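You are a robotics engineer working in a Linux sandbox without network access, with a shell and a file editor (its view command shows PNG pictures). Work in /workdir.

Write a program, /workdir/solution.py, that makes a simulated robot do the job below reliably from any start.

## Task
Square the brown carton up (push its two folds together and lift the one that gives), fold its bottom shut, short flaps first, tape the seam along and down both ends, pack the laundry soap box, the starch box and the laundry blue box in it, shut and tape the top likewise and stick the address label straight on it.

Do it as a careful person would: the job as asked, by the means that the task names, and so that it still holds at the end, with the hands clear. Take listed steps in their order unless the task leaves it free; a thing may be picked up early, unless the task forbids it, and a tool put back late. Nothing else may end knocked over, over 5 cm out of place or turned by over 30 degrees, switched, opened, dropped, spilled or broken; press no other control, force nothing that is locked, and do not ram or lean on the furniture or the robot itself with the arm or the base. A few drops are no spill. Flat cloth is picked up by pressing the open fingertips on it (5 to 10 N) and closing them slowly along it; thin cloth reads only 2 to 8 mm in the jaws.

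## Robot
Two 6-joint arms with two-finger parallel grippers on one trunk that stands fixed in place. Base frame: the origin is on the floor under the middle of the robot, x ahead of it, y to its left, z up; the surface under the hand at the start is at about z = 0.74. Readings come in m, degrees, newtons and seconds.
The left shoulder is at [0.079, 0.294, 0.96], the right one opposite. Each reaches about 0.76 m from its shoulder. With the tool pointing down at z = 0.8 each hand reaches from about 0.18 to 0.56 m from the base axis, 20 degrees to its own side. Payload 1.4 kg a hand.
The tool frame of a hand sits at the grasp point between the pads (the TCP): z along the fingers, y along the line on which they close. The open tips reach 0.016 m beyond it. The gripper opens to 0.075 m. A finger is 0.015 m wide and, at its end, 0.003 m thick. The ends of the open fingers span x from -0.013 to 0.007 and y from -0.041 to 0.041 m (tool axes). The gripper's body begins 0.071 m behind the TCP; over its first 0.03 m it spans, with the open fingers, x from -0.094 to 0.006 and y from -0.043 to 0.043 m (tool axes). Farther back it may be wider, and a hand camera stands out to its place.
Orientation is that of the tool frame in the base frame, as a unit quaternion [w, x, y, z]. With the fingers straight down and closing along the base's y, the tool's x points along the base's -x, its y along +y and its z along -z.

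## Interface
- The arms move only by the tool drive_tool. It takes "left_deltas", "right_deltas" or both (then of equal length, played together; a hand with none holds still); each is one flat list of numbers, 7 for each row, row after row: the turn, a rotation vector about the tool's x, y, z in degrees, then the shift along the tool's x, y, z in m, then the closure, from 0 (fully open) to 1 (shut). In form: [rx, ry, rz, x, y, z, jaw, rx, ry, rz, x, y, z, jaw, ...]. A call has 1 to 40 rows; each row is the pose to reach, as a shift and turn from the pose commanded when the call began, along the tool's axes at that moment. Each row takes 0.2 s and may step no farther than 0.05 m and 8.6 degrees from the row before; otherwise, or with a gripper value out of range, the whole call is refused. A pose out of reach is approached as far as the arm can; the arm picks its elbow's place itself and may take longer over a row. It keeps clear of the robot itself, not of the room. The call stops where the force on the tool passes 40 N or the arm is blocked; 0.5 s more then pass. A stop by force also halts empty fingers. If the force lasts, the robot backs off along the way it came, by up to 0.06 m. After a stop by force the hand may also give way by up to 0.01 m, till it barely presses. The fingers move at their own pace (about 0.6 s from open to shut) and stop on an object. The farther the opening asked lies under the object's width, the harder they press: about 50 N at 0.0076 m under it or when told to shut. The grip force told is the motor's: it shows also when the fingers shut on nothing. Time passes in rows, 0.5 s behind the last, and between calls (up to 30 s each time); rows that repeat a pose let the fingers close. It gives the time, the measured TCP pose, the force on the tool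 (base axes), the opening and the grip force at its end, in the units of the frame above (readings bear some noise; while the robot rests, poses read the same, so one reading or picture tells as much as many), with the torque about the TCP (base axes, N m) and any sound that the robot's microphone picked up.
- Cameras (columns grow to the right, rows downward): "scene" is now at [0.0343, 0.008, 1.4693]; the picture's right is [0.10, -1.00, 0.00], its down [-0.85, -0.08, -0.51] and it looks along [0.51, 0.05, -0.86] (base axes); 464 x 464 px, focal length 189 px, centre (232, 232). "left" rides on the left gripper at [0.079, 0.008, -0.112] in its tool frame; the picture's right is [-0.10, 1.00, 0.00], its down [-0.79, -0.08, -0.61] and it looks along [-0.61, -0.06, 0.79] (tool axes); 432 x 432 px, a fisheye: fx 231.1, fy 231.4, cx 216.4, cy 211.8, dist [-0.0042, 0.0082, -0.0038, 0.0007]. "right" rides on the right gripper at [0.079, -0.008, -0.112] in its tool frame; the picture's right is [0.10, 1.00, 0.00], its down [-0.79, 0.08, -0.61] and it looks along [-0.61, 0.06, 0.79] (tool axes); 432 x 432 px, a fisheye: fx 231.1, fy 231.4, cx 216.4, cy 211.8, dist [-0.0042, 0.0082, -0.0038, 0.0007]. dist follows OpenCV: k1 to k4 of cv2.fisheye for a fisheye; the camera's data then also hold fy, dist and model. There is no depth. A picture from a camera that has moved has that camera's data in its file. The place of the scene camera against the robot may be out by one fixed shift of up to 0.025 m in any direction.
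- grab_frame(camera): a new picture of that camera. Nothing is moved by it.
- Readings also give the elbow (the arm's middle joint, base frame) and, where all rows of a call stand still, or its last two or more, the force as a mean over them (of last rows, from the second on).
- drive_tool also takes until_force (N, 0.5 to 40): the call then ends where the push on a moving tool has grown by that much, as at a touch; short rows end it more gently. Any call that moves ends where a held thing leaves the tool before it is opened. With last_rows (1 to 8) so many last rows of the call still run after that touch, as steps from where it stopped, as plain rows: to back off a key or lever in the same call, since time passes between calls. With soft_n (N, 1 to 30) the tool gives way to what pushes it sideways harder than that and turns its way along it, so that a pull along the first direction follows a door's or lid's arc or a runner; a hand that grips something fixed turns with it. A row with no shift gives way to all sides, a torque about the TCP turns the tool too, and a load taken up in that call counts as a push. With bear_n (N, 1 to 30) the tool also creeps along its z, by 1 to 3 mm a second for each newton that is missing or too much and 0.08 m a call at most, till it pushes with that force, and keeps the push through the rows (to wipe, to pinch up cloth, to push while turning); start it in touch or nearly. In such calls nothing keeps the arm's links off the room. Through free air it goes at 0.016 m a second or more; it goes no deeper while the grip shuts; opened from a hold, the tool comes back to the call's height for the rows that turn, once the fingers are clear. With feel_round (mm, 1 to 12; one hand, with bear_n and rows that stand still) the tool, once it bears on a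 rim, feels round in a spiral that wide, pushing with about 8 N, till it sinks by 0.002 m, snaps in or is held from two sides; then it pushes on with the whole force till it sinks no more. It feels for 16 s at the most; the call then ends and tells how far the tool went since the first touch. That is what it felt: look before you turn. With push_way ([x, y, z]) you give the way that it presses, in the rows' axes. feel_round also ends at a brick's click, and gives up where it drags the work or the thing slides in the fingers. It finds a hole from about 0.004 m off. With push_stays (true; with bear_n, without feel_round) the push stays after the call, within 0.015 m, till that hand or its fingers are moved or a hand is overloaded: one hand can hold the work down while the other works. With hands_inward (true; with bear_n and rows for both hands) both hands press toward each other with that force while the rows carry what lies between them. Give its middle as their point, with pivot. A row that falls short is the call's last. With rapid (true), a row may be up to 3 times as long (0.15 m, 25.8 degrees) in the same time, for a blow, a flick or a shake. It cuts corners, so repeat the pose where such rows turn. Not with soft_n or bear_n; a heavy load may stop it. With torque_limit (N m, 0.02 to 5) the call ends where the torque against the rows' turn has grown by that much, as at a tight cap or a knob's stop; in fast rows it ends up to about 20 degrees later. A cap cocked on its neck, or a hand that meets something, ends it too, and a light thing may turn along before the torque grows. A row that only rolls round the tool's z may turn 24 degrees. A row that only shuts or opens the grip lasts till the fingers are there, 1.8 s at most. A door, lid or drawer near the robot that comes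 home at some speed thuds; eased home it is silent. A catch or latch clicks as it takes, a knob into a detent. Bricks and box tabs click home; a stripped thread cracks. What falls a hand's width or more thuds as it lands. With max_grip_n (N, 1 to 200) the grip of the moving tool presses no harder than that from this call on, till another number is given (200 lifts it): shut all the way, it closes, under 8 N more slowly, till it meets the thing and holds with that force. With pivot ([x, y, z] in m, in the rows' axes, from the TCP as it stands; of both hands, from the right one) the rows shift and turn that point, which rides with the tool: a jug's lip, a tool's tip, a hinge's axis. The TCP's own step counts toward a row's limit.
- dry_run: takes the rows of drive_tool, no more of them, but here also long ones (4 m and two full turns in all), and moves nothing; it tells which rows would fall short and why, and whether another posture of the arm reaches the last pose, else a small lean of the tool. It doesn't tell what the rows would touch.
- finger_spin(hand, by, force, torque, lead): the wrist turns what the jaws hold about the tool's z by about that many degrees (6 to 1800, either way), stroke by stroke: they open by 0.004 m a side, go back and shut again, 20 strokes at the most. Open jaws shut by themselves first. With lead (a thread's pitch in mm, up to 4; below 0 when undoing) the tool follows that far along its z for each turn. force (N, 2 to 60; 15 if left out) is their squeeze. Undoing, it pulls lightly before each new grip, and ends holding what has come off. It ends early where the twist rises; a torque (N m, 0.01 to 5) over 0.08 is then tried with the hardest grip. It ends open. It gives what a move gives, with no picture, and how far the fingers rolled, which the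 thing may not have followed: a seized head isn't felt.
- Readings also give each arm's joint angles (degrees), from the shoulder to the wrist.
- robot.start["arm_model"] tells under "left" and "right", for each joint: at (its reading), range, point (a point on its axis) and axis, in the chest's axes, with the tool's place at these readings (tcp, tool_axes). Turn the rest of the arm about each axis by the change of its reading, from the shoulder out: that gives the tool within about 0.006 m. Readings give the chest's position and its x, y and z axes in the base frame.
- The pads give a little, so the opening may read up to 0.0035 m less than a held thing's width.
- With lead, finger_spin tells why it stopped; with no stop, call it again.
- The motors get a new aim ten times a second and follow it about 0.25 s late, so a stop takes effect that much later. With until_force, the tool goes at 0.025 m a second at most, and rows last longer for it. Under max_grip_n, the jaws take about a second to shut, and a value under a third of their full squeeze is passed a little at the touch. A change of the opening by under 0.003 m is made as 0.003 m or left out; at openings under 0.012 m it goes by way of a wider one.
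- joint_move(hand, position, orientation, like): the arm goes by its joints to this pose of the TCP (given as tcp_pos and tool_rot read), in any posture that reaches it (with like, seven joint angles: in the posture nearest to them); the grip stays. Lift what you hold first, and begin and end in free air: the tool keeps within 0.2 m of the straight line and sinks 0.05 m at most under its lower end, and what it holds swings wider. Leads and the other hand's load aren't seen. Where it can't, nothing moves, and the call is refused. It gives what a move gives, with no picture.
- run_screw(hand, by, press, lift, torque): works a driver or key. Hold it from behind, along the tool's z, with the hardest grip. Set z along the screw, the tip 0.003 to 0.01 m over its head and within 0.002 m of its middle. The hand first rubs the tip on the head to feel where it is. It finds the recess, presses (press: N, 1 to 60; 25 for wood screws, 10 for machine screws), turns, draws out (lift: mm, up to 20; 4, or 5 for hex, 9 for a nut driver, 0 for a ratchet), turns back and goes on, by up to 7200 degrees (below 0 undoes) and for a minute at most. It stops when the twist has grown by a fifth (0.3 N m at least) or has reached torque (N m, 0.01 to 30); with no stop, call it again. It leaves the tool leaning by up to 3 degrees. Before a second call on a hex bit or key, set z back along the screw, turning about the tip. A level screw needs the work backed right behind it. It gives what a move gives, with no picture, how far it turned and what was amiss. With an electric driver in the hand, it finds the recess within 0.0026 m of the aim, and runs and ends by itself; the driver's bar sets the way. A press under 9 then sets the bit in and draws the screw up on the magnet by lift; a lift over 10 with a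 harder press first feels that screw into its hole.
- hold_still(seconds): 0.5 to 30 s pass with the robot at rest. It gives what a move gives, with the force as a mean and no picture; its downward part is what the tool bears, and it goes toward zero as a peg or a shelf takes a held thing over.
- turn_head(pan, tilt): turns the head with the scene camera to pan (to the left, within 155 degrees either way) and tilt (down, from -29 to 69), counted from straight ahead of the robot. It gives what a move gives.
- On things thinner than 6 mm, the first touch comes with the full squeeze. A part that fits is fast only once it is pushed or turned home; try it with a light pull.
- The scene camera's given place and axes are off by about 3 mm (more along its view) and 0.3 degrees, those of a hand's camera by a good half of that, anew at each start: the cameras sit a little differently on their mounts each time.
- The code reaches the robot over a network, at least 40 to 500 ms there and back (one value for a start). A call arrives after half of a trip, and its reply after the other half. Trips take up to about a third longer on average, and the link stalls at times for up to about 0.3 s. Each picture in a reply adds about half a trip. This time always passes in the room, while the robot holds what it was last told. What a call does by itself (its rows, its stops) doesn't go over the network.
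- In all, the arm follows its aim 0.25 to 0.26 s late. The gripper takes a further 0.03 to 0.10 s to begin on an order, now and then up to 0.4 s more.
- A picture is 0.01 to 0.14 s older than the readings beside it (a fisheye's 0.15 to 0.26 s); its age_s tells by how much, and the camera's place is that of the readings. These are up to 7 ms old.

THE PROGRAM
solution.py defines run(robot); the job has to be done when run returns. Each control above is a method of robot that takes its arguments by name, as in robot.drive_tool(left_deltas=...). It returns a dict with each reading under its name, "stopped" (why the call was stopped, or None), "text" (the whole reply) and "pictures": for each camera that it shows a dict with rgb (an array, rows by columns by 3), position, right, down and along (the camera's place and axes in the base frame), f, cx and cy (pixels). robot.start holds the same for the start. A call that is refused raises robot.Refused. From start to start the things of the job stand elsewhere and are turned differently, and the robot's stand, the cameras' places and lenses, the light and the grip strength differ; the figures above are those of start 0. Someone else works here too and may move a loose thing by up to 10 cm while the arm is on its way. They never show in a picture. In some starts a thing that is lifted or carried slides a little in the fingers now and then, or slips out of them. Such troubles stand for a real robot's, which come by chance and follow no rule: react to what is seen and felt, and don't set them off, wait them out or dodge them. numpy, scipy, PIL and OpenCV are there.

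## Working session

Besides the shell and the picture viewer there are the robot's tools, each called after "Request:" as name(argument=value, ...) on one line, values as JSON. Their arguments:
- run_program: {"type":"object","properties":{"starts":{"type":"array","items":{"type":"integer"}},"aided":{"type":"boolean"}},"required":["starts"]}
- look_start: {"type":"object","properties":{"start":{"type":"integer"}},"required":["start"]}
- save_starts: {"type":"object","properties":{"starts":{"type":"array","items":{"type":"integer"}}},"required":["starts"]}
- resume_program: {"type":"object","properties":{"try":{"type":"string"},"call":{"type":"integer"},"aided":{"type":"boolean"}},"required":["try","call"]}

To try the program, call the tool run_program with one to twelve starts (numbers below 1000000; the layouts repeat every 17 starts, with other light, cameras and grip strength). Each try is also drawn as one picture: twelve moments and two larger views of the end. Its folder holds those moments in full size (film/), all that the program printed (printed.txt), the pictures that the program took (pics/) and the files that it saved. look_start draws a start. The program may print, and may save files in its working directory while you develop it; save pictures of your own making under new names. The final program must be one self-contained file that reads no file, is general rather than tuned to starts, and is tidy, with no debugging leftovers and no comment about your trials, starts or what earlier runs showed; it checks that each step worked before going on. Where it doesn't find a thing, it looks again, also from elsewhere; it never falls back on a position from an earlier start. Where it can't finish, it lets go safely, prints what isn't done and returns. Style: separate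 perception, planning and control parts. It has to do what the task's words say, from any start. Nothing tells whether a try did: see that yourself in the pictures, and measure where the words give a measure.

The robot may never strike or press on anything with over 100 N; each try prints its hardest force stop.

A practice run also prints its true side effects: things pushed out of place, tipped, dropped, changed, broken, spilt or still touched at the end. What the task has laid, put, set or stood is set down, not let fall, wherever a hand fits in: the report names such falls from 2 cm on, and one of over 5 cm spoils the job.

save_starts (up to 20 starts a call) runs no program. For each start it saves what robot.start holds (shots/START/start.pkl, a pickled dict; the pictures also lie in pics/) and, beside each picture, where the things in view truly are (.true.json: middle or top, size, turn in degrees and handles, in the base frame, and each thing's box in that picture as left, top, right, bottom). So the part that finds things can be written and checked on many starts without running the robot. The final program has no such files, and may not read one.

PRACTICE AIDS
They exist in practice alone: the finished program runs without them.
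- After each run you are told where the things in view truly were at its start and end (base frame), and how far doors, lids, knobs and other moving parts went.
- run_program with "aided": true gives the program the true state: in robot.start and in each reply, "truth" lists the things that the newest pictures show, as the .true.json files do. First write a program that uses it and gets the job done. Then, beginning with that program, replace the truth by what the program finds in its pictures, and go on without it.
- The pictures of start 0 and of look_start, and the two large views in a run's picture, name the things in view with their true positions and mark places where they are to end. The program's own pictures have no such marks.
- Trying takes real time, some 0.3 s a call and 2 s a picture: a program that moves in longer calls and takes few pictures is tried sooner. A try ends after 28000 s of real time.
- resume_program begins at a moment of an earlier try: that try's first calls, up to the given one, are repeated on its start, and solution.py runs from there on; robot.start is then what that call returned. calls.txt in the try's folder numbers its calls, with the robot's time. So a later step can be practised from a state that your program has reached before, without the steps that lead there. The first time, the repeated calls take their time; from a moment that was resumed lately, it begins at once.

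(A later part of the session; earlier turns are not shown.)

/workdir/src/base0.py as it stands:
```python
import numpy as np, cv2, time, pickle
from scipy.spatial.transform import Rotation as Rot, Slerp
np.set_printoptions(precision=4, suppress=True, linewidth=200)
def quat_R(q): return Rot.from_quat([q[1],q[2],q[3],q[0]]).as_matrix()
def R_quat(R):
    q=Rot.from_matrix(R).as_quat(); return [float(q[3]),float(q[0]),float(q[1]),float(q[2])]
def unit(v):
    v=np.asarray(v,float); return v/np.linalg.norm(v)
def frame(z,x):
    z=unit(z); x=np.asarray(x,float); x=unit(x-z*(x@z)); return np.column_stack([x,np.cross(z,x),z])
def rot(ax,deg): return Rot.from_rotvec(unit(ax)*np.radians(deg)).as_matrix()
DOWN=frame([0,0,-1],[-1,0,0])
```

```bash
cd /workdir; ls -R runs/002_start12; cat runs/002_start12/calls.txt; cut -c1-260 runs/002_start12/printed.txt | grep -v "^{'name" | head -120; tail -c 9000 runs/002_start12/printed.txt | head -c 3500
```

```text
runs/002_start12:
calls.txt
film
film.png
pics
printed.txt
solution.py

runs/002_start12/film:
00_0s.png
01_0s.png
02_3s.png
03_3s.png
04_3s.png
05_9s.png
06_9s.png
07_15s.png
08_15s.png
09_15s.png
10_18s.png
11_18s.png

runs/002_start12/pics:
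000_left.json
000_left.png
000_right.json
000_right.png
000_scene.json
000_scene.png
003_scene.json
003_scene.png
004_right.json
004_right.png
006_right.json
006_right.png
008_right.json
008_right.png
010_right.json
010_right.png
013_right.json
013_right.png
015_right.json
015_right.png
018_right.json
018_right.png
020_right.json
020_right.png
023_left.json
023_left.png
026_left.json
026_left.png
028_left.json
028_left.png
1 1.6 s joint_move
2 3.0 s joint_move
3 3.2 s grab_frame
4 3.5 s grab_frame
5 5.0 s joint_move
6 5.2 s grab_frame
7 5.8 s grab_frame
8 7.4 s joint_move
9 7.6 s grab_frame
10 8.9 s joint_move
11 9.2 s grab_frame
12 9.7 s grab_frame
13 10.4 s grab_frame
14 10.9 s grab_frame
15 12.5 s joint_move
16 12.9 s grab_frame
17 14.7 s joint_move
18 14.9 s grab_frame
19 16.5 s joint_move
20 16.7 s grab_frame
21 17.7 s drive_tool
22 17.9 s dry_run
/workdir/runs/002_start12 ['.link', 'solution.py', 'printed.txt', 'pics']
['stopped', 'text', 'time_s', 'left_tcp_pos', 'left_tool_rot', 'left_force', 'left_wrist_torque', 'left_opening', 'left_grip_force', 'left_joint angles', 'left_elbow', 'right_tcp_pos', 'right_tool_rot', 'right_force', 'right_wrist_torque', 'right_opening', 'ri
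left [0.25, 0.45, 1.0] 1.6380443572998047 time_s: 1.6
left_tcp_pos: [0.25, 0.4519, 1.0003]
left_tool_rot: [-0.002, -0.003, 1.0, 0.004]
left_force: [2.5, 0.8, 0.3]
left_wrist_torque: [0.01, -0.03, 0.03]
left_opening: 0.075
left_grip_force: 0.1
left_joint angles: [-32.8, 1.6, 0.0, 98.5, 79.9, 90.4, -32.5]
left_elbow: [0.0829, 0.3148, 1.224]
right_tcp_pos: [0.3446, -0.192, 0.9559]
right_tool_rot: [0.0, -0.002, 1.0, 0.002]
right_force: [1.2, 0.5, 0.4]
right_wrist_torque: [0.01, 0.01, 0.04]
right_opening: 0.075
right_grip_force: 0.0
right_joint angles: [18.1, 16.3, 0.0, 91.4, 72.3, 89.8, 17.9]
right_elbow: [0.1491, -0.2712, 1.2131]
chest position: [-0.0001, 0.0001, 0.96]
chest axes: [[1.0, 0.0001, 0.0], [-0.0001, 1.0, 0.0], [0.0, 0.0, 1.0]]
head pan, tilt: [-3.9, 59.2]
right [0.25, -0.45, 1.0] 1.0504019260406494 time_s: 3.0
left_tcp_pos: [0.2502, 0.4514, 1.0]
left_tool_rot: [-0.002, -0.003, 1.0, 0.002]
left_force: [1.8, 1.3, 1.0]
left_wrist_torque: [0.04, 0.0, 0.01]
left_opening: 0.075
left_grip_force: 0.1
left_joint angles: [-32.7, 1.6, 0.0, 98.5, 79.9, 90.3, -32.5]
left_elbow: [0.0829, 0.3148, 1.224]
right_tcp_pos: [0.2513, -0.4517, 0.9995]
right_tool_rot: [0.0, 0.001, 1.0, -0.003]
right_force: [0.1, 0.2, 0.6]
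right_wrist_torque: [-0.05, 0.01, -0.06]
right_opening: 0.075
right_grip_force: 0.0
right_joint angles: [-32.7, 1.7, 0.0, 98.5, 79.7, 90.2, -32.6]
right_elbow: [0.083, -0.315, 1.224]
chest position: [-0.0, 0.0001, 0.96]
chest axes: [[1.0, -0.0001, 0.0], [0.0001, 1.0, 0.0], [0.0, 0.0, 1.0]]
head pan, tilt: [-3.9, 59.2]
pic scene 0.8171977996826172 ['stopped', 'text', 'taken', 'truth', 'pictures']
taken
pic right 1.0234603881835938 ['stopped', 'text', 'taken', 'truth', 'pictures']
taken
right [0.4, -0.55, 0.92] 1.0405023097991943 time_s: 5.0
left_tcp_pos: [0.25, 0.4514, 1.0]
left_tool_rot: [-0.002, -0.003, 1.0, 0.002]
left_force: [1.1, 0.8, 1.4]
left_wrist_torque: [0.06, 0.02, 0.0]
left_opening: 0.075
left_grip_force: 0.1
left_joint angles: [-32.8, 1.6, 0.0, 98.5, 80.0, 90.3, -32.5]
left_elbow: [0.0829, 0.3148, 1.224]
right_tcp_pos: [0.3981, -0.5496, 0.9217]
right_tool_rot: [-0.004, -0.002, 1.0, 0.001]
right_force: [-3.5, 2.4, -1.0]
right_wrist_torque: [0.02, 0.05, 0.01]
right_opening: 0.075
right_grip_force: 0.1
right_joint angles: [-33.1, 44.9, 0.0, 55.6, 79.9, 90.1, -33.3]
right_elbow: [0.2331, -0.4129, 1.1471]
chest position: [-0.0, 0.0001, 0.96]
chest axes: [[1.0, 0.0, 0.0], [0.0, 1.0, 0.0], [0.0, 0.0, 1.0]]
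head pan, tilt: [-3.9, 59.2]
pic right 0.9846723079681396 ['stopped', 'text', 'taken', 'truth', 'pictures']
taken
refused right [0.48, -0.55, 0.86] it found no way there; nothing moved
pic right 0.7993185520172119 ['stopped', 'text', 'taken', 'truth', 'pictures']
taken
right [0.48, -0.4, 0.84] 1.1918675899505615 time_s: 7.4
left_tcp_pos: [0.2499, 0.4515, 1.0]
left_tool_rot: [-0.002, -0.003, 1.0, 0.002]
left_force: [-0.1, 0.5, 1.4]
left_wrist_torque: [-0.02, 0.0, -0.03]
left_opening: 0.075
left_grip_force: 0.1
left_joint angles: [-32.8, 1.6, 0.0, 98.5, 80.0, 90.3, -32.5]
left_elbow: [0.0829, 0.3148, 1.224]
right_tcp_pos: [0.4797, -0.3998, 0.8398]
right_tool_rot: [-0.002, 0.706, 0.708, 0.001]
right_force: [-3.3, 1.2, -0.3]
right_wrist_torque: [0.01, 0.0, 0.03]
right_opening: 0.075
right_grip_force: 0.1
right_joint angles: [-19.0, 43.7, 0.0, 76.4, 60.1, 89.8, 70.9]
right_elbow: [0.2509, -0.3659, 1.1509]
chest position: [-0.0, 0.0001, 0.96]
chest axes: [[1.0, 0.0, 0.0], [0.0, 1.0, 0.0], [0.0, 0.0, 1.0]]
head pan, tilt: [-3.9, 59.2]
pic right 1.2092723846435547 ['stopped', 'text', 'taken', 'truth', 'pictures']
taken
right [0.4, -0.4, 0.84] 0.9540376663208008 time_s: 8.9
left_tcp_pos: [0.25, 0.4512, 0.9997]
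left_tool_rot: [-0.002, -0.003, 1.0, 0.002]
left_force: [1.0, 0.8, -0.6]
left_wrist_torque: [0.03, 0.0, 0.03]
left_opening: 0.075
left_grip_force: 0.1
left_joint angles: [-32.8, 1.5, 0.0, 98.6, 80.0, 90.3, -32.5]
left_elbow: [0.0829, 0.3148, 1.224]
right_tcp_pos: [0.401, -0.3998, 0.84]
right_tool_rot: [-0.002, 0.709, 0.705, 0.0]
right_force: [2.7, -1.5, -0.9]
right_wrist_torque: [-0.03, -0.01, -0.02]
right_opening: 0.075
right_grip_force: 0.1
right_joint angles: [-22.9, 28.3, 0.0, 101.9, 50.0, 89.9, 67.3]
right_elbow: [0.194, -0.3571, 1.1921]
chest position: [-0.0, 0.0001, 0.96]
chest axes: [[1.0, 0.0, 0.0], [0.0, 1.0, 0.0], [0.0, 0.0, 1.0]]
head pan, tilt: [-3.9, 59.2]
pic right 1.1012394428253174 ['stopped', 'text', 'taken', 'truth', 'pictures']
taken
refused right [0.58, -0.4, 0.84] it found no way there; nothing moved
pic right 0.890106201171875 ['stopped', 'text', 'taken', 'truth', 'pictures']
taken
refused right [0.5, -0.2, 1.0] it found no way there; nothing moved
refused right [0.62, -0.25, 0.9] it found no way there; nothing moved
ool_rot: [-0.002, -0.003, 1.0, 0.002]
left_force: [-0.1, 0.5, 1.4]
left_wrist_torque: [-0.02, 0.0, -0.03]
left_opening: 0.075
left_grip_force: 0.1
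left_joint angles: [-32.8, 1.6, 0.0, 98.5, 80.0, 90.3, -32.5]
left_elbow: [0.0829, 0.3148, 1.224]
right_tcp_pos: [0.4797, -0.3998, 0.8398]
right_tool_rot: [-0.002, 0.706, 0.708, 0.001]
right_force: [-3.3, 1.2, -0.3]
right_wrist_torque: [0.01, 0.0, 0.03]
right_opening: 0.075
right_grip_force: 0.1
right_joint angles: [-19.0, 43.7, 0.0, 76.4, 60.1, 89.8, 70.9]
right_elbow: [0.2509, -0.3659, 1.1509]
chest position: [-0.0, 0.0001, 0.96]
chest axes: [[1.0, 0.0, 0.0], [0.0, 1.0, 0.0], [0.0, 0.0, 1.0]]
head pan, tilt: [-3.9, 59.2]
pic right 1.2092723846435547 ['stopped', 'text', 'taken', 'truth', 'pictures']
taken
right [0.4, -0.4, 0.84] 0.9540376663208008 time_s: 8.9
left_tcp_pos: [0.25, 0.4512, 0.9997]
left_tool_rot: [-0.002, -0.003, 1.0, 0.002]
left_force: [1.0, 0.8, -0.6]
left_wrist_torque: [0.03, 0.0, 0.03]
left_opening: 0.075
left_grip_force: 0.1
left_joint angles: [-32.8, 1.5, 0.0, 98.6, 80.0, 90.3, -32.5]
left_elbow: [0.0829, 0.3148, 1.224]
right_tcp_pos: [0.401, -0.3998, 0.84]
right_tool_rot: [-0.002, 0.709, 0.705, 0.0]
right_force: [2.7, -1.5, -0.9]
right_wrist_torque: [-0.03, -0.01, -0.02]
right_opening: 0.075
right_grip_force: 0.1
right_joint angles: [-22.9, 28.3, 0.0, 101.9, 50.0, 89.9, 67.3]
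right_elbow: [0.194, -0.3571, 1.1921]
chest position: [-0.0, 0.0001, 0.96]
chest axes: [[1.0, 0.0, 0.0], [0.0, 1.0, 0.0], [0.0, 0.0, 1.0]]
head pan, tilt: [-3.9, 59.2]
pic right 1.1012394428253174 ['stopped', 'text', 'taken', 'truth', 'pictures']
taken
refused right [0.58, -0.4, 0.84] it found no way there; nothing moved
pic right 0.890106201171875 ['stopped', 'text', 'taken', 'truth', 'pictures']
taken
refused right [0.5, -0.2, 1.0] it found no way there; nothing moved
refused right [0.62, -0.25, 0.9] it found no way there; nothing moved
pic right 0.7192158699035645 ['stopped', 'text', 'taken', 'truth', 'pictures']
taken
refused right [0.62, -0.1, 0.9] it found no way there; nothing moved
pic right 0.6737821102142334 ['stopped', 'text', 'taken', 'truth', 'pictures']
taken
right [0.25, -0.45, 1.0] 1.1197896003723145 time_s: 12.5
left_tcp_pos: [0.2499, 0.4512, 0.9997]
left_tool_rot: [-0.002, -0.003, 1.0, 0.002]
left_force: [1.5, 0.6, -0.1]
left_wrist_torque: [0.05, 0.02, 0.01]
left_opening: 0.075
left_grip_force: 0.0
left_joint angles: [-32.8, 1.5, 0.0, 98.6, 80.0, 90.3, -32.5]
left_elbow: [0.0829, 0.3148, 1.224]
right_tcp_pos: [0.2504, -0.4506, 0.9996]
right_tool_rot: [-0.001, 0.002, 1.0, -0.001]
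right_force: [1.8, -1.2, 0.9]
right_wrist_torque: [-0.03, 0.01, -0.03]
right_opening: 0.075
right_grip_force: 0.0
right_joint angles: [-32.6, 1.5, 0.0, 98.6, 79.8, 90.2, -32.4]
right_elbow: [0.0827, -0.3149, 1.2242]
chest position: [-0.0, 0.0001, 0.96]
chest axes: [[1.0, 0.0, 0.0], [0.0, 1.0, 0.0], [0.0, 0.0, 1.0]]
head pan, tilt: [-3.9, 59.2]
refused left [0.5, 0.06, 0.9] it found no way there; nothing moved
pic left 0.9133687019348145 ['stopped', 'text', 'taken', 'truth', 'pictures']
taken
left [0.5, 0.06, 0.8300000000000001] 1.2759175300598145 time_s: 14.7
left_tcp_pos: [0.5001, 0.06, 0.8305]
left_tool_rot: [0.34, 0.003, 0.94, 0.0]
left_force: [-1.9, 2.3, 0.2]
left_wrist_torque: [0.02, 0.02, -0.06]
left_opening: 0.075
left_grip_force: 0.0
left_joint angles: [33.1, 36.5, 0.0, 97.0, 11.5, 110.4, 26.3]
left_elbow: [0.2082, 0.2029, 1.1719]
right_tcp_pos: [0.2499, -0.4507, 0.9999]
right_tool_rot: [0.0, 0.003,
```

View /workdir/runs/002_start12/film.png

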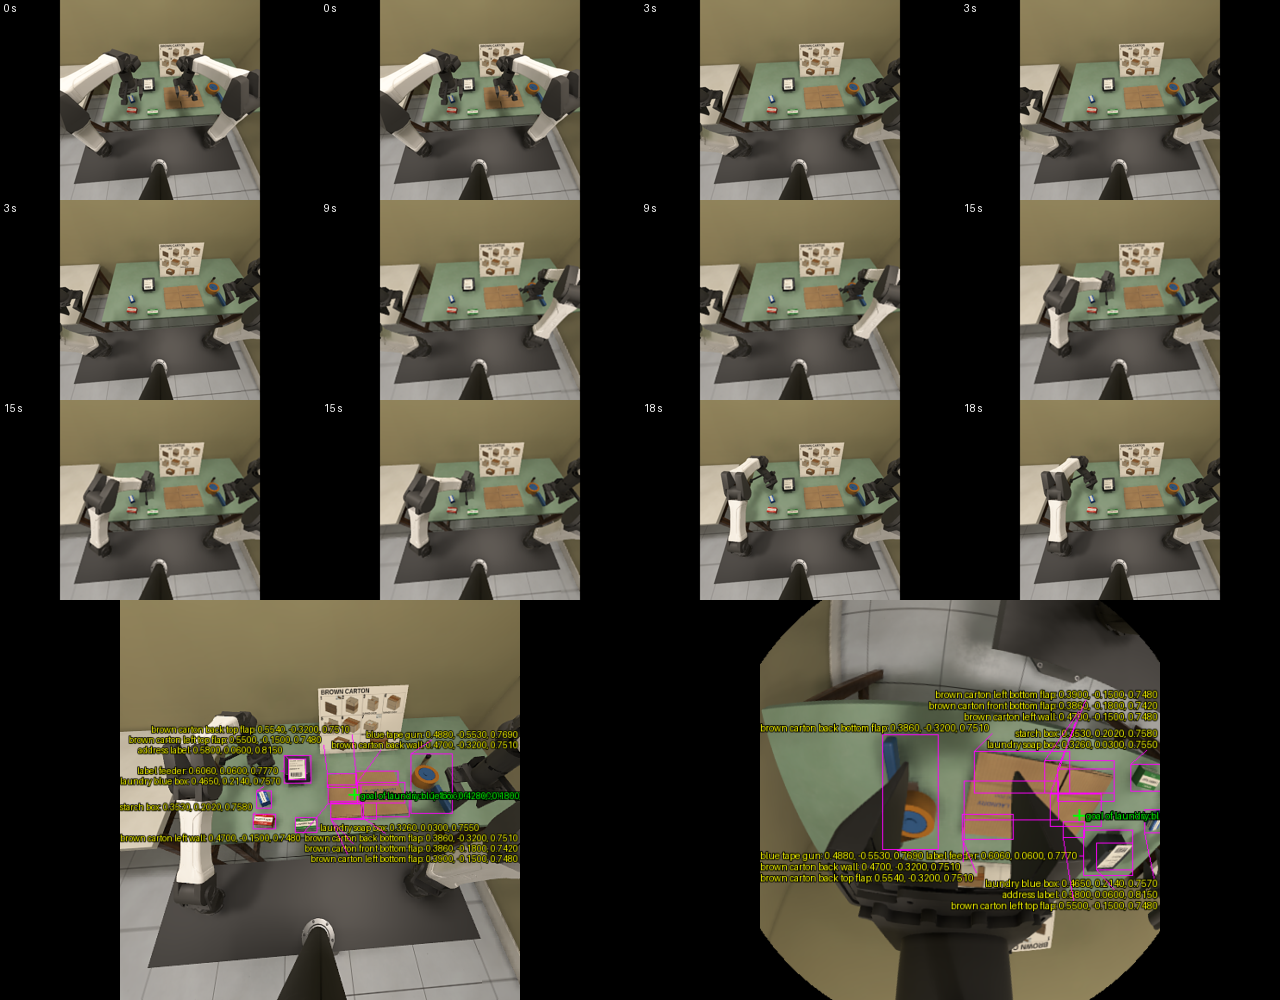

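```bash
cd /workdir; cat > mont.py <<'E'
import sys,cv2,numpy as np,os
# mont.py out cols scale files...
out,cols,s=sys.argv[1],int(sys.argv[2]),float(sys.argv[3]); ims=[]
for f in sys.argv[4:]:
    crop=None
    if '@' in f: f,c=f.split('@'); crop=list(map(int,c.split(',')))
    im=cv2.imread(f)
    if crop: im=im[crop[1]:crop[3],crop[0]:crop[2]]
    im=cv2.resize(im,None,fx=s,fy=s,interpolation=cv2.INTER_CUBIC if s>=1 else cv2.INTER_AREA)
    cv2.putText(im,os.path.basename(f)[:-4],(4,14),0,0.45,(0,255,255),1); ims.append(im)
H=max(i.shape[0] for i in ims);W=max(i.shape[1] for i in ims)
ims=[np.pad(i,((0,H-i.shape[0]),(0,W-i.shape[1]),(0,0))) for i in ims]
while len(ims)%cols: ims.append(ims[0]*0)
cv2.imwrite(out,np.vstack([np.hstack(ims[i:i+cols]) for i in range(0,len(ims),cols)]))
E
P=runs/002_start12/pics; python3 mont.py v/a.png 3 1.2 $P/003_scene.png $P/006_right.png $P/010_right.png $P/013_right.png $P/026_left.png $P/028_left.png; grep -n -A3 "dry\|'text'" runs/002_start12/printed.txt | tail -3 | cut -c1-700
```

```text
--
242:['stopped', 'text', 'time_s', 'left_tcp_pos', 'left_tool_rot', 'left_force', 'left_wrist_torque', 'left_opening', 'left_grip_force', 'left_joint angles', 'left_elbow', 'right_tcp_pos', 'right_tool_rot', 'right_force', 'right_wrist_torque', 'right_opening', 'right_grip_force', 'right_joint angles', 'right_elbow', "left joints allow a turn about the tool's z of", 'chest position', 'chest axes', 'head pan, tilt', 'truth', 'pictures'] []
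243:{'stopped': None, 'text': 'every row is in reach', 'every row is in reach': '', 'truth': [{'name': 'brown carton', 'centre': [0.47, -0.18, 0.742], 'size': [0.2, 0.096, 0.004], 'yaw': -90.0, 'tilt': 0, 'foot_top_z': [0.74, 0.743]}, {'name': 'laundry soap box', 'centre': [0.326, 0.03, 0.755], 'size': [0.085, 0.048, 0.03], 'yaw': -90.0, 'tilt': 0, 'foot_top_z': [0.74, 0.77]}, {'name': 'brown carton inside', 'top': [0.428, -0.18, 0.813], 'size': [0.188, 0.128], 'yaw': -90.0}, {'name': 'starch box', 'centre': [0.353, 0.202, 0.758], 'size': [0.075, 0.046, 0.036], 'yaw': 81.0, 'tilt': 0, 'foot_top_z': [0.74, 0.776]}, {'name': 'laundry blue box', 'centre': [0.465, 0.214, 0.757], 'size': [0.06, 0
```

View /workdir/v/a.png

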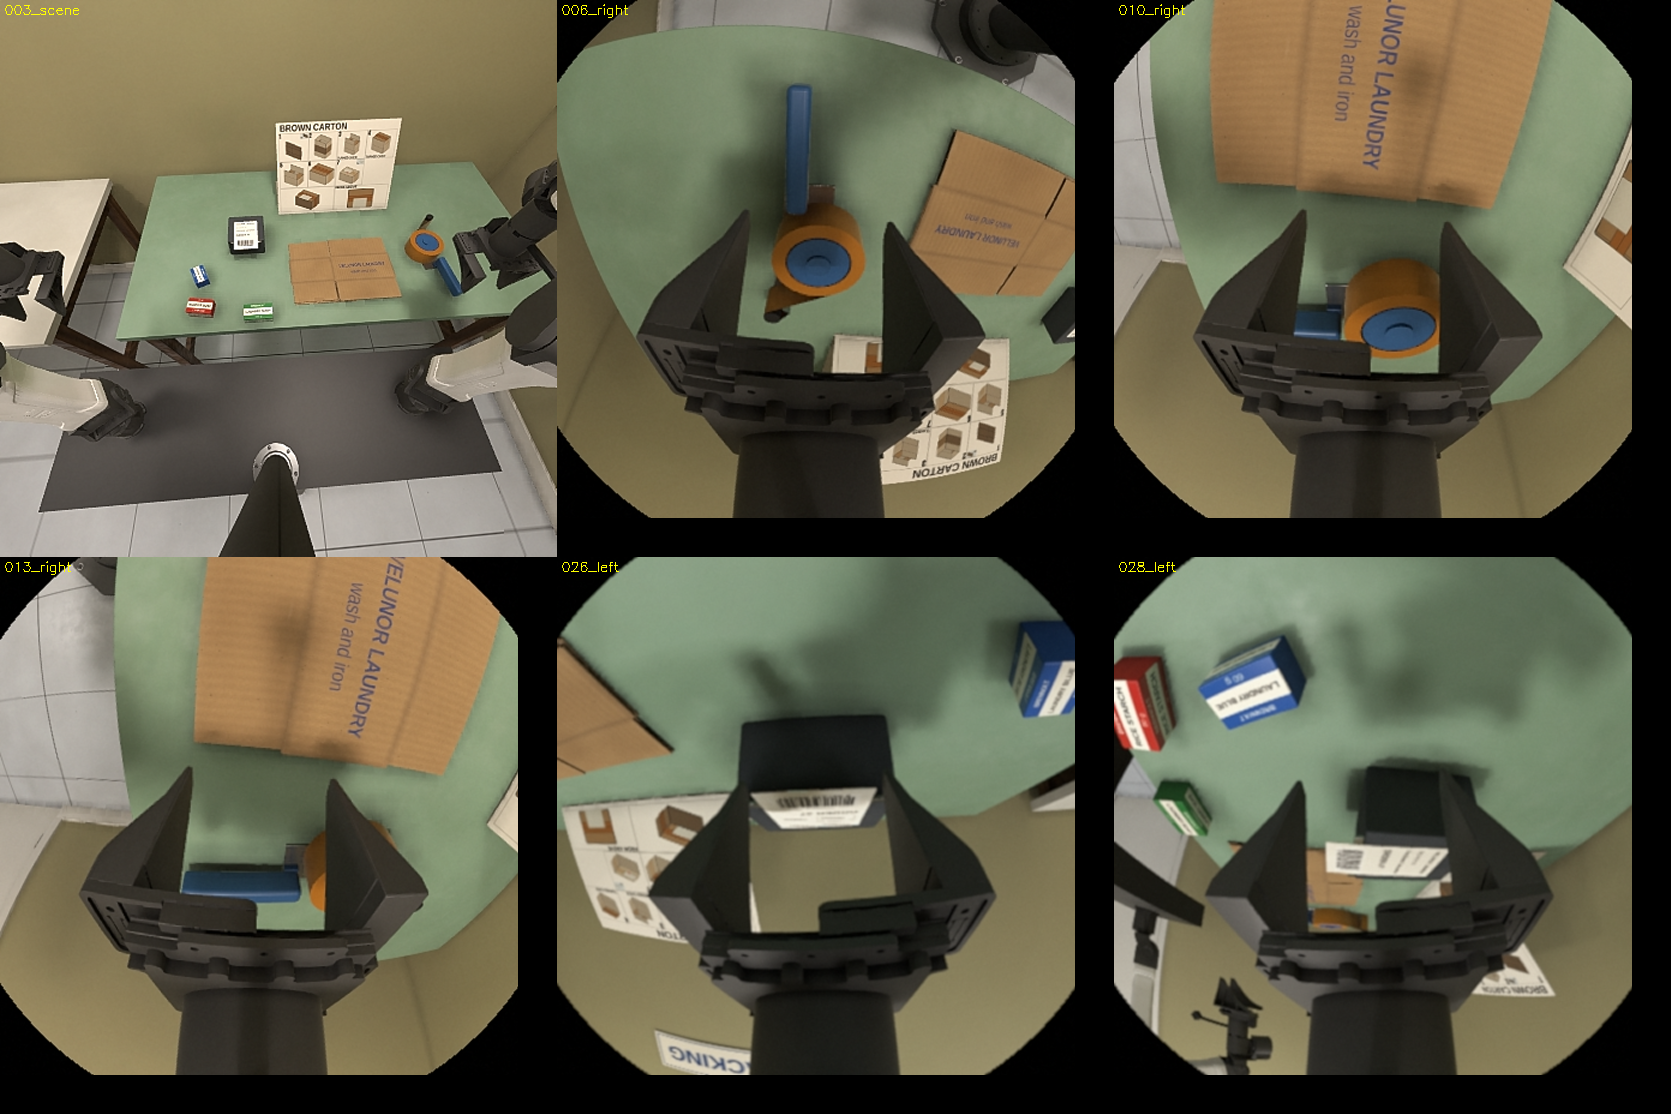

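```bash
cd /workdir; rm src/base0.py; cat > kin_fit.py <<'E'
import pickle,numpy as np
from scipy.spatial.transform import Rotation as Rot
np.set_printoptions(precision=4,suppress=True)
for i in [0,1,2,3]:
  s=pickle.load(open(f'shots/{i}/start.pkl','rb'))
  for h in ['left','right']:
    m=s['arm_model'][h]; P=np.array(m['point']);A=np.array(m['axis']);T=np.array(m['tcp']);X=np.array(m['tool_axes'])
    # intersection j6,j7
    M=np.column_stack([A[5],-A[6]]); ab=np.linalg.lstsq(M,P[6]-P[5],rcond=None)[0]; W=P[5]+ab[0]*A[5]
    Rq=Rot.from_quat(np.roll(s[h+'_tool_rot'],-1)).as_matrix()
    print(i,h,np.linalg.norm(P[3]-P[1]),np.linalg.norm(P[4]-P[3]),np.linalg.norm(W-P[4]),(W-P[4])@A[5],(W-P[4])@A[4],X@(T-W),Rq.T@(T-W))
E
python3 kin_fit.py
```

```text
0 left 0.26401136339180553 0.25224609015800425 0.0739745000890424 3.433560404311767e-05 3.723204515203589e-06 [0.044  0.     0.1663] [ 0.0441 -0.      0.1663]
0 right 0.264030964093229 0.2521775763227175 0.07401525410854062 -0.00011045846853120421 4.349999999962146e-06 [ 0.044  -0.      0.1663] [ 0.044  -0.0001  0.1663]
1 left 0.2640231997382048 0.25227385912932004 0.07401478480976179 -1.1005112293888905e-05 7.65000000000287e-05 [ 0.0441 -0.      0.1664] [ 0.0439 -0.0001  0.1664]
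1 right 0.26396655091128496 0.25229038824338906 0.07407122905579977 1.3680580834217167e-05 -3.733000000000118e-05 [0.044  0.     0.1663] [ 0.0441 -0.0001  0.1662]
2 left 0.26397397599005856 0.2522716393096933 0.07400776687596572 -7.489266992355661e-05 5.1870000000008047e-05 [0.044  0.     0.1663] [0.0438 0.0003 0.1664]
2 right 0.2640327820555622 0.25227433480241307 0.07407911754780323 8.596399672618057e-06 -3.611999999999295e-05 [ 0.044  -0.      0.1663] [ 0.0441 -0.0001  0.1662]
3 left 0.2640307179098675 0.2522061656661074 0.07406660600620632 6.973006184729478e-06 7.439999999998811e-05 [0.0439 0.     0.1663] [ 0.0442 -0.0001  0.1662]
3 right 0.26396492191198434 0.25229827585617787 0.07395406889430667 1.3598031798964785e-05 3.062999999999525e-05 [ 0.044  -0.      0.1664] [ 0.0442 -0.0002  0.1663]
```

```bash
cd /workdir; cat > src/10_geometry.py <<'E'
import cv2
import numpy as np
from scipy.optimize import least_squares
from scipy.spatial.transform import Rotation


# ============================================================================
# Geometry
# ============================================================================

X, Y, Z = np.eye(3)


def vec(*values):
    return np.array(values, float)


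def unit(v):
    v = np.asarray(v, float)
    return v / np.linalg.norm(v)


def rot(axis, degrees):
    return Rotation.from_rotvec(unit(axis) * np.radians(degrees)).as_matrix()


def rotvec(R):
    """Rotation vector of R, in degrees."""
    return np.degrees(Rotation.from_matrix(R).as_rotvec())


def from_rotvec(degrees):
    return Rotation.from_rotvec(np.radians(degrees)).as_matrix()


def frame(z, x):
    """Axes with z as given and x as near to the given one as can be."""
    z = unit(z)
    x = unit(np.asarray(x, float) - z * np.dot(x, z))
    return np.column_stack([x, np.cross(z, x), z])


def heading(degrees):
    return vec(np.cos(np.radians(degrees)), np.sin(np.radians(degrees)), 0.0)


def yaw_of(v):
    return float(np.degrees(np.arctan2(v[1], v[0])))


def wrap(degrees, period=360.0):
    return (degrees + period / 2) % period - period / 2


class Pose:
    """A place p and axes R; `a * b` chains poses and `a(points)` carries points."""

    def __init__(self, p=(0, 0, 0), R=None):
        self.p = np.array(p, float)
        self.R = np.eye(3) if R is None else np.array(R, float)

    def __mul__(self, other):
        return Pose(self.p + self.R @ other.p, self.R @ other.R)

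    def __call__(self, points):
        return np.asarray(points, float) @ self.R.T + self.p

    def inv(self):
        return Pose(-self.R.T @ self.p, self.R.T)

    def shifted(self, d):
        return Pose(self.p + d, self.R)

    def turned(self, R, about=None):
        about = self.p if about is None else about
        return Pose(about + R @ (self.p - about), R @ self.R)

    def toward(self, other, t):
        turn = from_rotvec(t * rotvec(self.R.T @ other.R))
        return Pose(self.p + t * (other.p - self.p), self.R @ turn)

    def gap(self, other):
        """Distance in metres and in degrees."""
        return np.linalg.norm(self.p - other.p), np.linalg.norm(rotvec(self.R.T @ other.R))

    def quaternion(self):
        return [float(v) for v in np.roll(Rotation.from_matrix(self.R).as_quat(), 1)]

    @staticmethod
    def from_quaternion(p, q):
        return Pose(p, Rotation.from_quat(np.roll(q, -1)).as_matrix())


DOWN = frame(-Z, -X)


# ============================================================================
# Arm model
# ============================================================================

HANDS = ("left", "right")
SIDE = {"left": 1.0, "right": -1.0}
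UPPER_ARM, FOREARM, FOREARM_CRANK, WRIST_LINK = 0.264, 0.2523, 13.76, 0.074
TCP_FROM_WRIST = vec(0.044, 0.0, 0.1663)
JOINT_LOW = vec(-148, -88, 2, -88, 2, -118)
JOINT_HIGH = vec(173, 118, 175, 88, 178, 118)


def arm_base(hand):
    return vec(0.06, 0.3 * SIDE[hand], 0.96)


def solve_arm(hand, pose):
    """Joint angles for a tool pose and their least distance from a limit (below 0: out of reach)."""
    wrist = pose.p - pose.R @ TCP_FROM_WRIST - arm_base(hand)
    azimuth = yaw_of(wrist)
    out = heading(azimuth)
    across = np.cross(Z, out)
    z = pose.R[:, 2]
    swing = np.degrees(np.arcsin(np.clip(z @ across, -1, 1)))
    pitch = np.arctan2(z @ out, z[2]) % (2 * np.pi)
    if pitch > 1.75 * np.pi:
        pitch -= 2 * np.pi
    r = wrist @ out - 0.02 - WRIST_LINK * np.sin(pitch)
    h = wrist[2] - WRIST_LINK * np.cos(pitch)
    span = np.hypot(r, h)
    cosine = (span ** 2 - UPPER_ARM ** 2 - FOREARM ** 2) / (2 * UPPER_ARM * FOREARM)
    bend = np.arccos(np.clip(cosine, -1, 1))
    shoulder = np.degrees(np.arctan2(r, h) - np.arctan2(FOREARM * np.sin(bend), UPPER_ARM + FOREARM * np.cos(bend)))
    elbow = np.degrees(bend) + FOREARM_CRANK
    x_rest = np.cos(pitch) * out - np.sin(pitch) * Z
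    roll = np.degrees(np.arctan2(np.cross(x_rest, pose.R[:, 0]) @ z, x_rest @ pose.R[:, 0]))
    side = SIDE[hand]
    joints = vec(-side * azimuth, shoulder, elbow, np.degrees(pitch) - shoulder - elbow, 90 + side * swing, -side * roll)
    stretch = 1000 * (UPPER_ARM + FOREARM - 0.004 - span)
    return joints, float(min(np.min(joints - JOINT_LOW), np.min(JOINT_HIGH - joints), stretch))


def arm_links(hand, joints):
    """Shoulder, elbow, wrist pitch joint and wrist centre, and the tool's pose."""
    side = SIDE[hand]
    out = heading(-side * joints[0])
    across = np.cross(Z, out)

    def lean(degrees):
        return np.sin(np.radians(degrees)) * out + np.cos(np.radians(degrees)) * Z

    shoulder = arm_base(hand) + 0.02 * out
    elbow = shoulder + UPPER_ARM * lean(joints[1])
    knuckle = elbow + FOREARM * lean(joints[1] + joints[2] - FOREARM_CRANK)
    pitch = joints[1] + joints[2] + joints[3]
    wrist = knuckle + WRIST_LINK * lean(pitch)
    swing = np.radians(side * (joints[4] - 90))
    z = np.cos(swing) * lean(pitch) + np.sin(swing) * across
    R = rot(z, -side * joints[5]) @ frame(z, lean(pitch + 90))
    return np.array([shoulder, elbow, knuckle, wrist]), Pose(wrist + R @ TCP_FROM_WRIST, R)


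def reach_margin(hand, *poses):
    return min(solve_arm(hand, pose)[1] for pose in poses)
E
cat > t_kin.py <<'E'
exec(open('src/10_geometry.py').read())
import pickle,re
np.set_printoptions(precision=3,suppress=True)
txt=open('runs/002_start12/printed.txt').read()
for h in HANDS:
    ps=re.findall(h+r'_tcp_pos: (.*)',txt); qs=re.findall(h+r'_tool_rot: (.*)',txt); js=re.findall(h+r'_joint angles: (.*)',txt)
    for p,q,j in list(zip(ps,qs,js))[-7:]:
        P=Pose.from_quaternion(eval(p),eval(q)); j=np.delete(eval(j),2)
        J,m=solve_arm(h,P); print(h,J-j,round(m,1),np.round(arm_links(h,j)[1].gap(P),4))
E
python3 t_kin.py
```

```text
left [ 0.04  -0.002 -0.025 -0.003  0.017  0.084] 8.0 [0.    0.056]
left [ 0.011 -0.008 -0.019 -0.004  0.017  0.055] 8.0 [0.    0.056]
left [ 0.074  0.071 -0.029 -0.072  0.016  0.118] 8.1 [0.001 0.056]
left [ 0.063  0.052 -0.01  -0.073  0.017  0.107] 8.1 [0.001 0.056]
left [ 0.035  0.074 -0.147  0.143 -0.038  0.001] 67.6 [0.001 0.094]
left [-0.015 -0.108  0.158 -0.052 -0.006 -0.032] 25.2 [0.    0.021]
left [ 0.053 -0.102  0.056 -0.002  0.052 -0.01 ] 21.6 [0.001 0.092]
right [ 0.021 -0.017 -0.037  0.1    0.055 -0.008] 8.0 [0.    0.077]
right [ 0.016 -0.021  0.029 -0.053 -0.003 -0.046] 28.0 [0.    0.076]
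right [-0.019 -0.07   0.092 -0.01   0.013  0.105] 38.0 [0.    0.125]
right [-0.056  0.031  0.015  0.089 -0.042 -0.027] 8.1 [0.001 0.144]
right [-0.024 -0.077  0.04   0.014 -0.007  0.02 ] 8.2 [0.   0.05]
right [-0.006 -0.08   0.043 -0.086 -0.007  0.023] 8.2 [0.    0.127]
right [-0.034 -0.086  0.049 -0.086 -0.007 -0.005] 8.2 [0.    0.127]
```

```bash
cd /workdir; cat > src/20_control.py <<'E'


# ============================================================================
# Control
# ============================================================================

ROW_TIME, MAX_ROWS = 0.2, 40
FULL_OPENING = 0.075
OPEN, SHUT = 0.0, 1.0


class StepFailed(Exception):
    pass


def jaw_for(opening):
    return float(np.clip(1 - opening / FULL_OPENING, 0, 1))


class Arms:
    """Moves the hands through poses of the base frame and keeps the newest readings."""

    def __init__(self, robot):
        self.robot = robot
        self.reading = robot.start
        self.aim = {hand: self.pose(hand) for hand in HANDS}
        self.jaw = {hand: SHUT if self.reading[hand + "_grip_force"] > 5 else jaw_for(self.opening(hand)) for hand in HANDS}

    def pose(self, hand):
        return Pose.from_quaternion(self.reading[hand + "_tcp_pos"], self.reading[hand + "_tool_rot"])

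    def force(self, hand):
        return np.array(self.reading[hand + "_force"])

    def opening(self, hand):
        return self.reading[hand + "_opening"]

    def joints(self, hand):
        return np.delete(self.reading[hand + "_joint angles"], 2)

    def play(self, rows, **options):
        """Plays rows {hand: [(pose, jaw), ...]}; returns why it was stopped, or None."""
        count = len(next(iter(rows.values())))
        for first in range(0, count, MAX_ROWS):
            deltas = {}
            for hand, steps in rows.items():
                back = self.aim[hand].inv()
                flat = []
                for pose, jaw in steps[first:first + MAX_ROWS]:
                    step = back * pose
                    flat += [*rotvec(step.R), *step.p, jaw]
                deltas[hand + "_deltas"] = [round(float(v), 5) for v in flat]
            self.reading = self.robot.drive_tool(**deltas, **options)
            stopped = self.reading["stopped"]
            for hand, steps in rows.items():
                self.aim[hand], self.jaw[hand] = steps[first:first + MAX_ROWS][-1]
                if stopped or "bear_n" in options or "soft_n" in options:
                    self.aim[hand] = self.pose(hand)
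            if stopped:
                return stopped
        return None

    def follow(self, paths, speed=0.15, spin=40.0, **options):
        """Moves hands together along {hand: [pose or (pose, jaw), ...]}, in straight pieces."""
        rows = {hand: [] for hand in paths}
        at = {hand: (self.aim[hand], self.jaw[hand]) for hand in paths}
        for stops in zip(*paths.values()):
            goals = {hand: stop if isinstance(stop, tuple) else (stop, at[hand][1]) for hand, stop in zip(paths, stops)}
            gaps = np.array([at[hand][0].gap(goals[hand][0]) for hand in paths]).max(axis=0)
            count = max(1, int(np.ceil(max(gaps[0] / speed, gaps[1] / spin) / ROW_TIME - 1e-6)))
            for hand in paths:
                (a, jaw_a), (b, jaw_b) = at[hand], goals[hand]
                rows[hand] += [(a.toward(b, t), jaw_a + t * (jaw_b - jaw_a)) for t in np.arange(1, count + 1) / count]
            at = goals
        return self.play(rows, **options)

    def move(self, hand, *stops, **options):
        return self.follow({hand: list(stops)}, **options)

    def shift(self, hand, d, **options):
        return self.move(hand, self.aim[hand].shifted(d), **options)

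    def grip(self, hand, jaw, **options):
        return self.play({hand: [(self.aim[hand], jaw)]}, **options)

    def swing(self, hand, pose):
        """Goes to a pose by the joints, through free air."""
        self.reading = self.robot.joint_move(hand=hand, position=[float(v) for v in pose.p], orientation=pose.quaternion())
        self.aim[hand] = self.pose(hand) if self.reading["stopped"] else pose
        return self.reading["stopped"]

    def wait(self, seconds):
        self.reading = self.robot.hold_still(seconds=seconds)

    def look(self, camera):
        return View(self.robot.grab_frame(camera=camera)["pictures"][camera])
E
cat > src/15_view.py <<'E'


# ============================================================================
# Cameras
# ============================================================================

class View:
    """A picture with its camera: projects points and casts rays in the base frame."""

    def __init__(self, picture):
        self.rgb = np.asarray(picture["rgb"], np.uint8)
        axes = np.column_stack([picture["right"], picture["down"], picture["along"]])
        self.pose = Pose(picture["position"], Rotation.from_matrix(axes).as_matrix())
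        self.focal = vec(picture["f"], picture.get("fy", picture["f"]))
        self.centre = vec(picture["cx"], picture["cy"]) - 0.5
        self.dist = np.asarray(picture["dist"], float) if picture.get("model") == "fisheye" else None

    def _bent(self, angle):
        return angle * (1 + sum(k * angle ** (2 * i + 2) for i, k in enumerate(self.dist)))

    def project(self, points):
        q = (np.asarray(points, float) - self.pose.p) @ self.pose.R
        if self.dist is None:
            return q[..., :2] / np.maximum(q[..., 2:], 1e-3) * self.focal + self.centre
        radius = np.maximum(np.linalg.norm(q[..., :2], axis=-1, keepdims=True), 1e-9)
        return q[..., :2] / radius * self._bent(np.arctan2(radius, q[..., 2:])) * self.focal + self.centre

    def rays(self, pixels):
        q = (np.asarray(pixels, float) - self.centre) / self.focal
        radius = np.maximum(np.linalg.norm(q, axis=-1, keepdims=True), 1e-9)
        if self.dist is None:
            angle = np.arctan(radius)
        else:
            angle = radius
            for _ in range(4):
                angle = angle + radius - self._bent(angle)
        return np.concatenate([q / radius * np.sin(angle), np.cos(angle)], axis=-1) @ self.pose.R.T

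    def on_plane(self, pixels, point, normal=Z):
        rays = self.rays(pixels)
        return self.pose.p + rays * (np.dot(point - self.pose.p, normal) / (rays @ normal))[..., None]

    def on_level(self, pixels, z):
        return self.on_plane(pixels, z * Z)
E
cat > src/dev.py <<'E'


# ---- development only ----
import pickle, time, os, sys
np.set_printoptions(precision=4, suppress=True, linewidth=200)
class Spy:
    def __init__(self, robot):
        self.r = robot; self.start = robot.start; self.Refused = robot.Refused; self.n = 0; self.log = []
        self.truth = {}; self.note(robot.start); self.f = open('log.txt', 'w'); self.npic = 0
    def note(self, rep):
        for t in rep.get('truth', []) or []: self.truth[t['name']] = t
    def __getattr__(self, name):
        def call(**kw):
            self.n += 1
            rep = getattr(self.r, name)(**kw)
            self.note(rep)
            opts = {k: (len(v) // 7 if k.endswith('deltas') else v) for k, v in kw.items()}
            line = f"{self.n} {name} {opts} t={rep.get('time_s')} stop={rep.get('stopped')}"
            for h in HANDS:
                if h + '_tcp_pos' in rep and (h + '_deltas' in kw or kw.get('hand') == h or name == 'hold_still'):
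                    line += f"\n     {h} p={rep[h+'_tcp_pos']} F={rep[h+'_force']} T={rep[h+'_wrist_torque']} o={rep[h+'_opening']} g={rep[h+'_grip_force']}"
            known = ('time_s', 'left_', 'right_', 'chest', 'head pan', 'left joints allow', 'right joints allow', 'taken')
            extra = [l for l in rep.get('text', '').split('\n') if not l.startswith(known)]
            if extra: line += '\n     !! ' + ' | '.join(extra)
            self.f.write(line + '\n'); self.f.flush()
            if name == 'grab_frame':
                c = kw['camera']; self.npic += 1
                pic = dict(rep['pictures'][c]); pic['truth'] = rep.get('truth'); pic['reading'] = {k: v for k, v in self.last.items() if k not in ('pictures', 'truth', 'text')} if 'last' in self.__dict__ else None
                os.makedirs('k', exist_ok=True)
                pickle.dump(pic, open(f'k/{self.n:03d}_{c}.pkl', 'wb'))
                cv2.imwrite(f'k/{self.n:03d}_{c}.png', np.asarray(pic['rgb'])[..., ::-1])
            elif 'time_s' in rep: self.last = rep
            return rep
        return call
    def say(self, *a):
        s = ' '.join(str(x) for x in a); self.f.write('# ' + s + '\n'); self.f.flush()
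    def angles(self):
        return ' '.join(f"{''.join(w[0] for w in n.split()[2:])}={t['now']:.0f}" for n, t in sorted(self.truth.items()) if 'now' in t)
E
cat > mk.sh <<'E'
#!/bin/bash
# mk.sh exp.py : library + dev layer + experiment
cd /workdir; cat $(ls src/[0-8]*.py | sort) src/dev.py "$1" > solution.py; python3 -m py_compile solution.py
E
chmod +x mk.sh; mkdir -p exp; cat > exp/e1.py <<'E'
def cam_pose(hand, eye, target, roll=None):
    """tool pose that has the camera at eye, seeing target 15 deg above the fingers; best roll"""
    best=None
    d=unit(np.array(target)-eye)
    for r in range(0,360,10):
        R=rot(d,r)@frame(d,X+0.3*Y+.1*Z)@rot(Y,8)
        P=Pose(np.array(eye)-R@vec(0.079,0.008*SIDE[hand],-0.112),R)
        m=reach_margin(hand,P)
        low=min(P([[0,0,0.02],[-0.1,0.05,-0.07],[-0.1,-0.05,-0.07],[0.1,0,-0.11]])[:,2])
        if low<0.80: continue
        if best is None or m>best[0]: best=(m,P)
    return best
def run(robot):
    S=Spy(robot); A=Arms(S)
    A.swing('left',Pose([0.25,0.45,1.0],DOWN))
    def see(h,eye,t):
        b=cam_pose(h,eye,t)
        S.say(eye,t,b and b[0])
        if b and b[0]>2:
            try: A.swing(h,b[1]); A.wait(0.5); A.look(h)
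            except S.Refused as e: S.say(e)
    see('right',[0.58,-0.3,0.98],[0.8,-0.3,0.9])
    see('right',[0.58,-0.12,0.98],[0.8,-0.12,0.9])
    see('right',[0.58,-0.3,0.92],[0.76,-0.3,0.8])
    see('right',[0.58,-0.12,0.92],[0.76,-0.12,0.8])
    see('right',[0.5,-0.55,0.97],[0.55,-0.55,0.78])
    see('right',[0.56,-0.42,0.94],[0.58,-0.55,0.78])
    see('right',[0.45,-0.42,0.94],[0.48,-0.55,0.78])
    see('right',[0.5,-0.68,0.94],[0.55,-0.55,0.78])
    see('right',[0.4,-0.68,0.94],[0.48,-0.55,0.78])
    see('right',[0.45,-0.35,0.88],[0.55,-0.55,0.79])
    A.swing('right',Pose([0.25,-0.45,1.0],DOWN))
    S.turn_head(pan=30,tilt=15); A.look('scene')
    S.turn_head(pan=-40,tilt=50); A.look('scene')
E
./mk.sh exp/e1.py
```

```text
(no output)
```

Request:
run_program(starts=[12], aided=true)

```text
start 12: the program ran to its end; ended at 36 s after 33 calls; force stops 0; side effects: none; picture: runs/003_start12/film.png
truly, at the start (base frame, m): brown carton middle [0.47, -0.18, 0.742], turned -90.0 degrees; laundry soap box middle [0.326, 0.03, 0.755], turned -90.0 degrees; brown carton inside top [0.428, -0.18, 0.813], turned -90.0 degrees; starch box middle [0.353, 0.202, 0.758], turned 81.0 degrees; laundry blue box middle [0.465, 0.214, 0.757], turned -158.0 degrees; address label middle [0.58, 0.06, 0.815], turned -90.0 degrees; brown carton left bottom flap middle [0.39, -0.15, 0.748], turned to 0.0 degrees (shut 90.0, open 0.0); brown carton front bottom flap middle [0.386, -0.18, 0.742], turned to 0.0 degrees (shut 90.0, open 0.0); brown carton left wall middle [0.47, -0.15, 0.748], turned to 2.0 degrees (shut 90.0, open 0.0); brown carton back bottom flap middle [0.386, -0.32, 0.751], turned to 0.0 degrees (shut 90.0, open 0.0); brown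 carton back wall middle [0.47, -0.32, 0.751], turned to 178.0 degrees (shut 90.0, open 0.0); brown carton left top flap middle [0.55, -0.15, 0.748], turned to 0.0 degrees (shut 90.0, open 0.0); brown carton front top flap middle [0.554, -0.18, 0.742], turned to 0.0 degrees (shut 90.0, open 0.0); brown carton back top flap middle [0.554, -0.32, 0.751], turned to 0.0 degrees (shut 90.0, open 0.0); label feeder middle [0.606, 0.06, 0.777], turned -90.0 degrees; blue tape gun middle [0.488, -0.553, 0.769], turned 5.0 degrees
truly, at the end (base frame, m): brown carton middle [0.47, -0.18, 0.742], turned -90.0 degrees; laundry soap box middle [0.326, 0.03, 0.755], turned -90.0 degrees; brown carton inside top [0.428, -0.18, 0.813], turned -90.0 degrees; starch box middle [0.353, 0.202, 0.758], turned 81.0 degrees; laundry blue box middle [0.465, 0.214, 0.757], turned -158.0 degrees; address label middle [0.58, 0.06, 0.815], turned -90.0 degrees; brown carton back bottom flap middle [0.386, -0.32, 0.751], turned to 0.0 degrees (shut 90.0, open 0.0); brown carton back wall middle [0.47, -0.32, 0.751], turned to 178.0 degrees (shut 90.0, open 0.0); blue tape gun middle [0.488, -0.553, 0.769], turned 5.0 degrees; brown carton front bottom flap middle [0.386, -0.18, 0.742], turned to 0.0 degrees (shut 90.0, open 0.0); brown carton back top flap middle [0.554, -0.32, 0.751], turned to 0.0 degrees (shut 90.0, open 0.0); brown carton left bottom flap middle [0.39, -0.15, 0.748], turned to 0.0 degrees (shut 90.0, open 0.0)
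truly, parts that move: brown carton left bottom flap turns from 90 (shut) to 0 (open) degrees: 0 at the start, 0 to 0 on the way, 0 at the end; brown carton front bottom flap turns from 90 (shut) to 0 (open) degrees: 0 at the start, 0 to 0 on the way, 0 at the end; brown carton left wall turns from 90 (shut) to 0 (open) degrees: 2 at the start, 2 to 2 on the way, 2 at the end; brown carton back bottom flap turns from 90 (shut) to 0 (open) degrees: 0 at the start, 0 to 0 on the way, 0 at the end; brown carton back wall turns from 90 (shut) to 0 (open) degrees: 178 at the start, 178 to 178 on the way, 178 at the end; brown carton left top flap turns from 90 (shut) to 0 (open) degrees: 0 at the start, 0 to 0 on the way, 0 at the end; brown carton front top flap turns from 90 (shut) to 0 (open) degrees: 0 at the start, 0 to 0 on the way, 0 at the end; brown carton back top flap turns from 90 (shut) to 0 (open) degrees: 0 at the start, 0 to 0 on the way, 0 at the end
```

```bash
cd /workdir; ls runs/003_start12/k/*.png; grep '^#' runs/003_start12/log.txt; K=runs/003_start12/k; F=($(ls $K/*_right.png)); python3 mont.py v/a.png 2 1.8 ${F[@]:0:4}; python3 mont.py v/b.png 3 1.3 ${F[@]:4:6} $K/*scene.png
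```

```text
runs/003_start12/k/004_right.png
runs/003_start12/k/007_right.png
runs/003_start12/k/010_right.png
runs/003_start12/k/013_right.png
runs/003_start12/k/016_right.png
runs/003_start12/k/019_right.png
runs/003_start12/k/022_right.png
runs/003_start12/k/025_right.png
runs/003_start12/k/028_right.png
runs/003_start12/k/031_scene.png
runs/003_start12/k/033_scene.png
# [0.58, -0.3, 0.98] [0.8, -0.3, 0.9] 59.44358857992826
# [0.58, -0.12, 0.98] [0.8, -0.12, 0.9] 59.22937969405278
# [0.58, -0.3, 0.92] [0.76, -0.3, 0.8] 55.594516470979904
# [0.58, -0.12, 0.92] [0.76, -0.12, 0.8] 49.05598278349447
# [0.5, -0.55, 0.97] [0.55, -0.55, 0.78] 33.75681330779416
# [0.56, -0.42, 0.94] [0.58, -0.55, 0.78] 36.004372034047385
# [0.45, -0.42, 0.94] [0.48, -0.55, 0.78] 54.17693927275808
# [0.5, -0.68, 0.94] [0.55, -0.55, 0.78] -5.624758196912978
# [0.4, -0.68, 0.94] [0.48, -0.55, 0.78] 4.583417396134607
# [0.45, -0.35, 0.88] [0.55, -0.55, 0.79] 49.39994298883343
```

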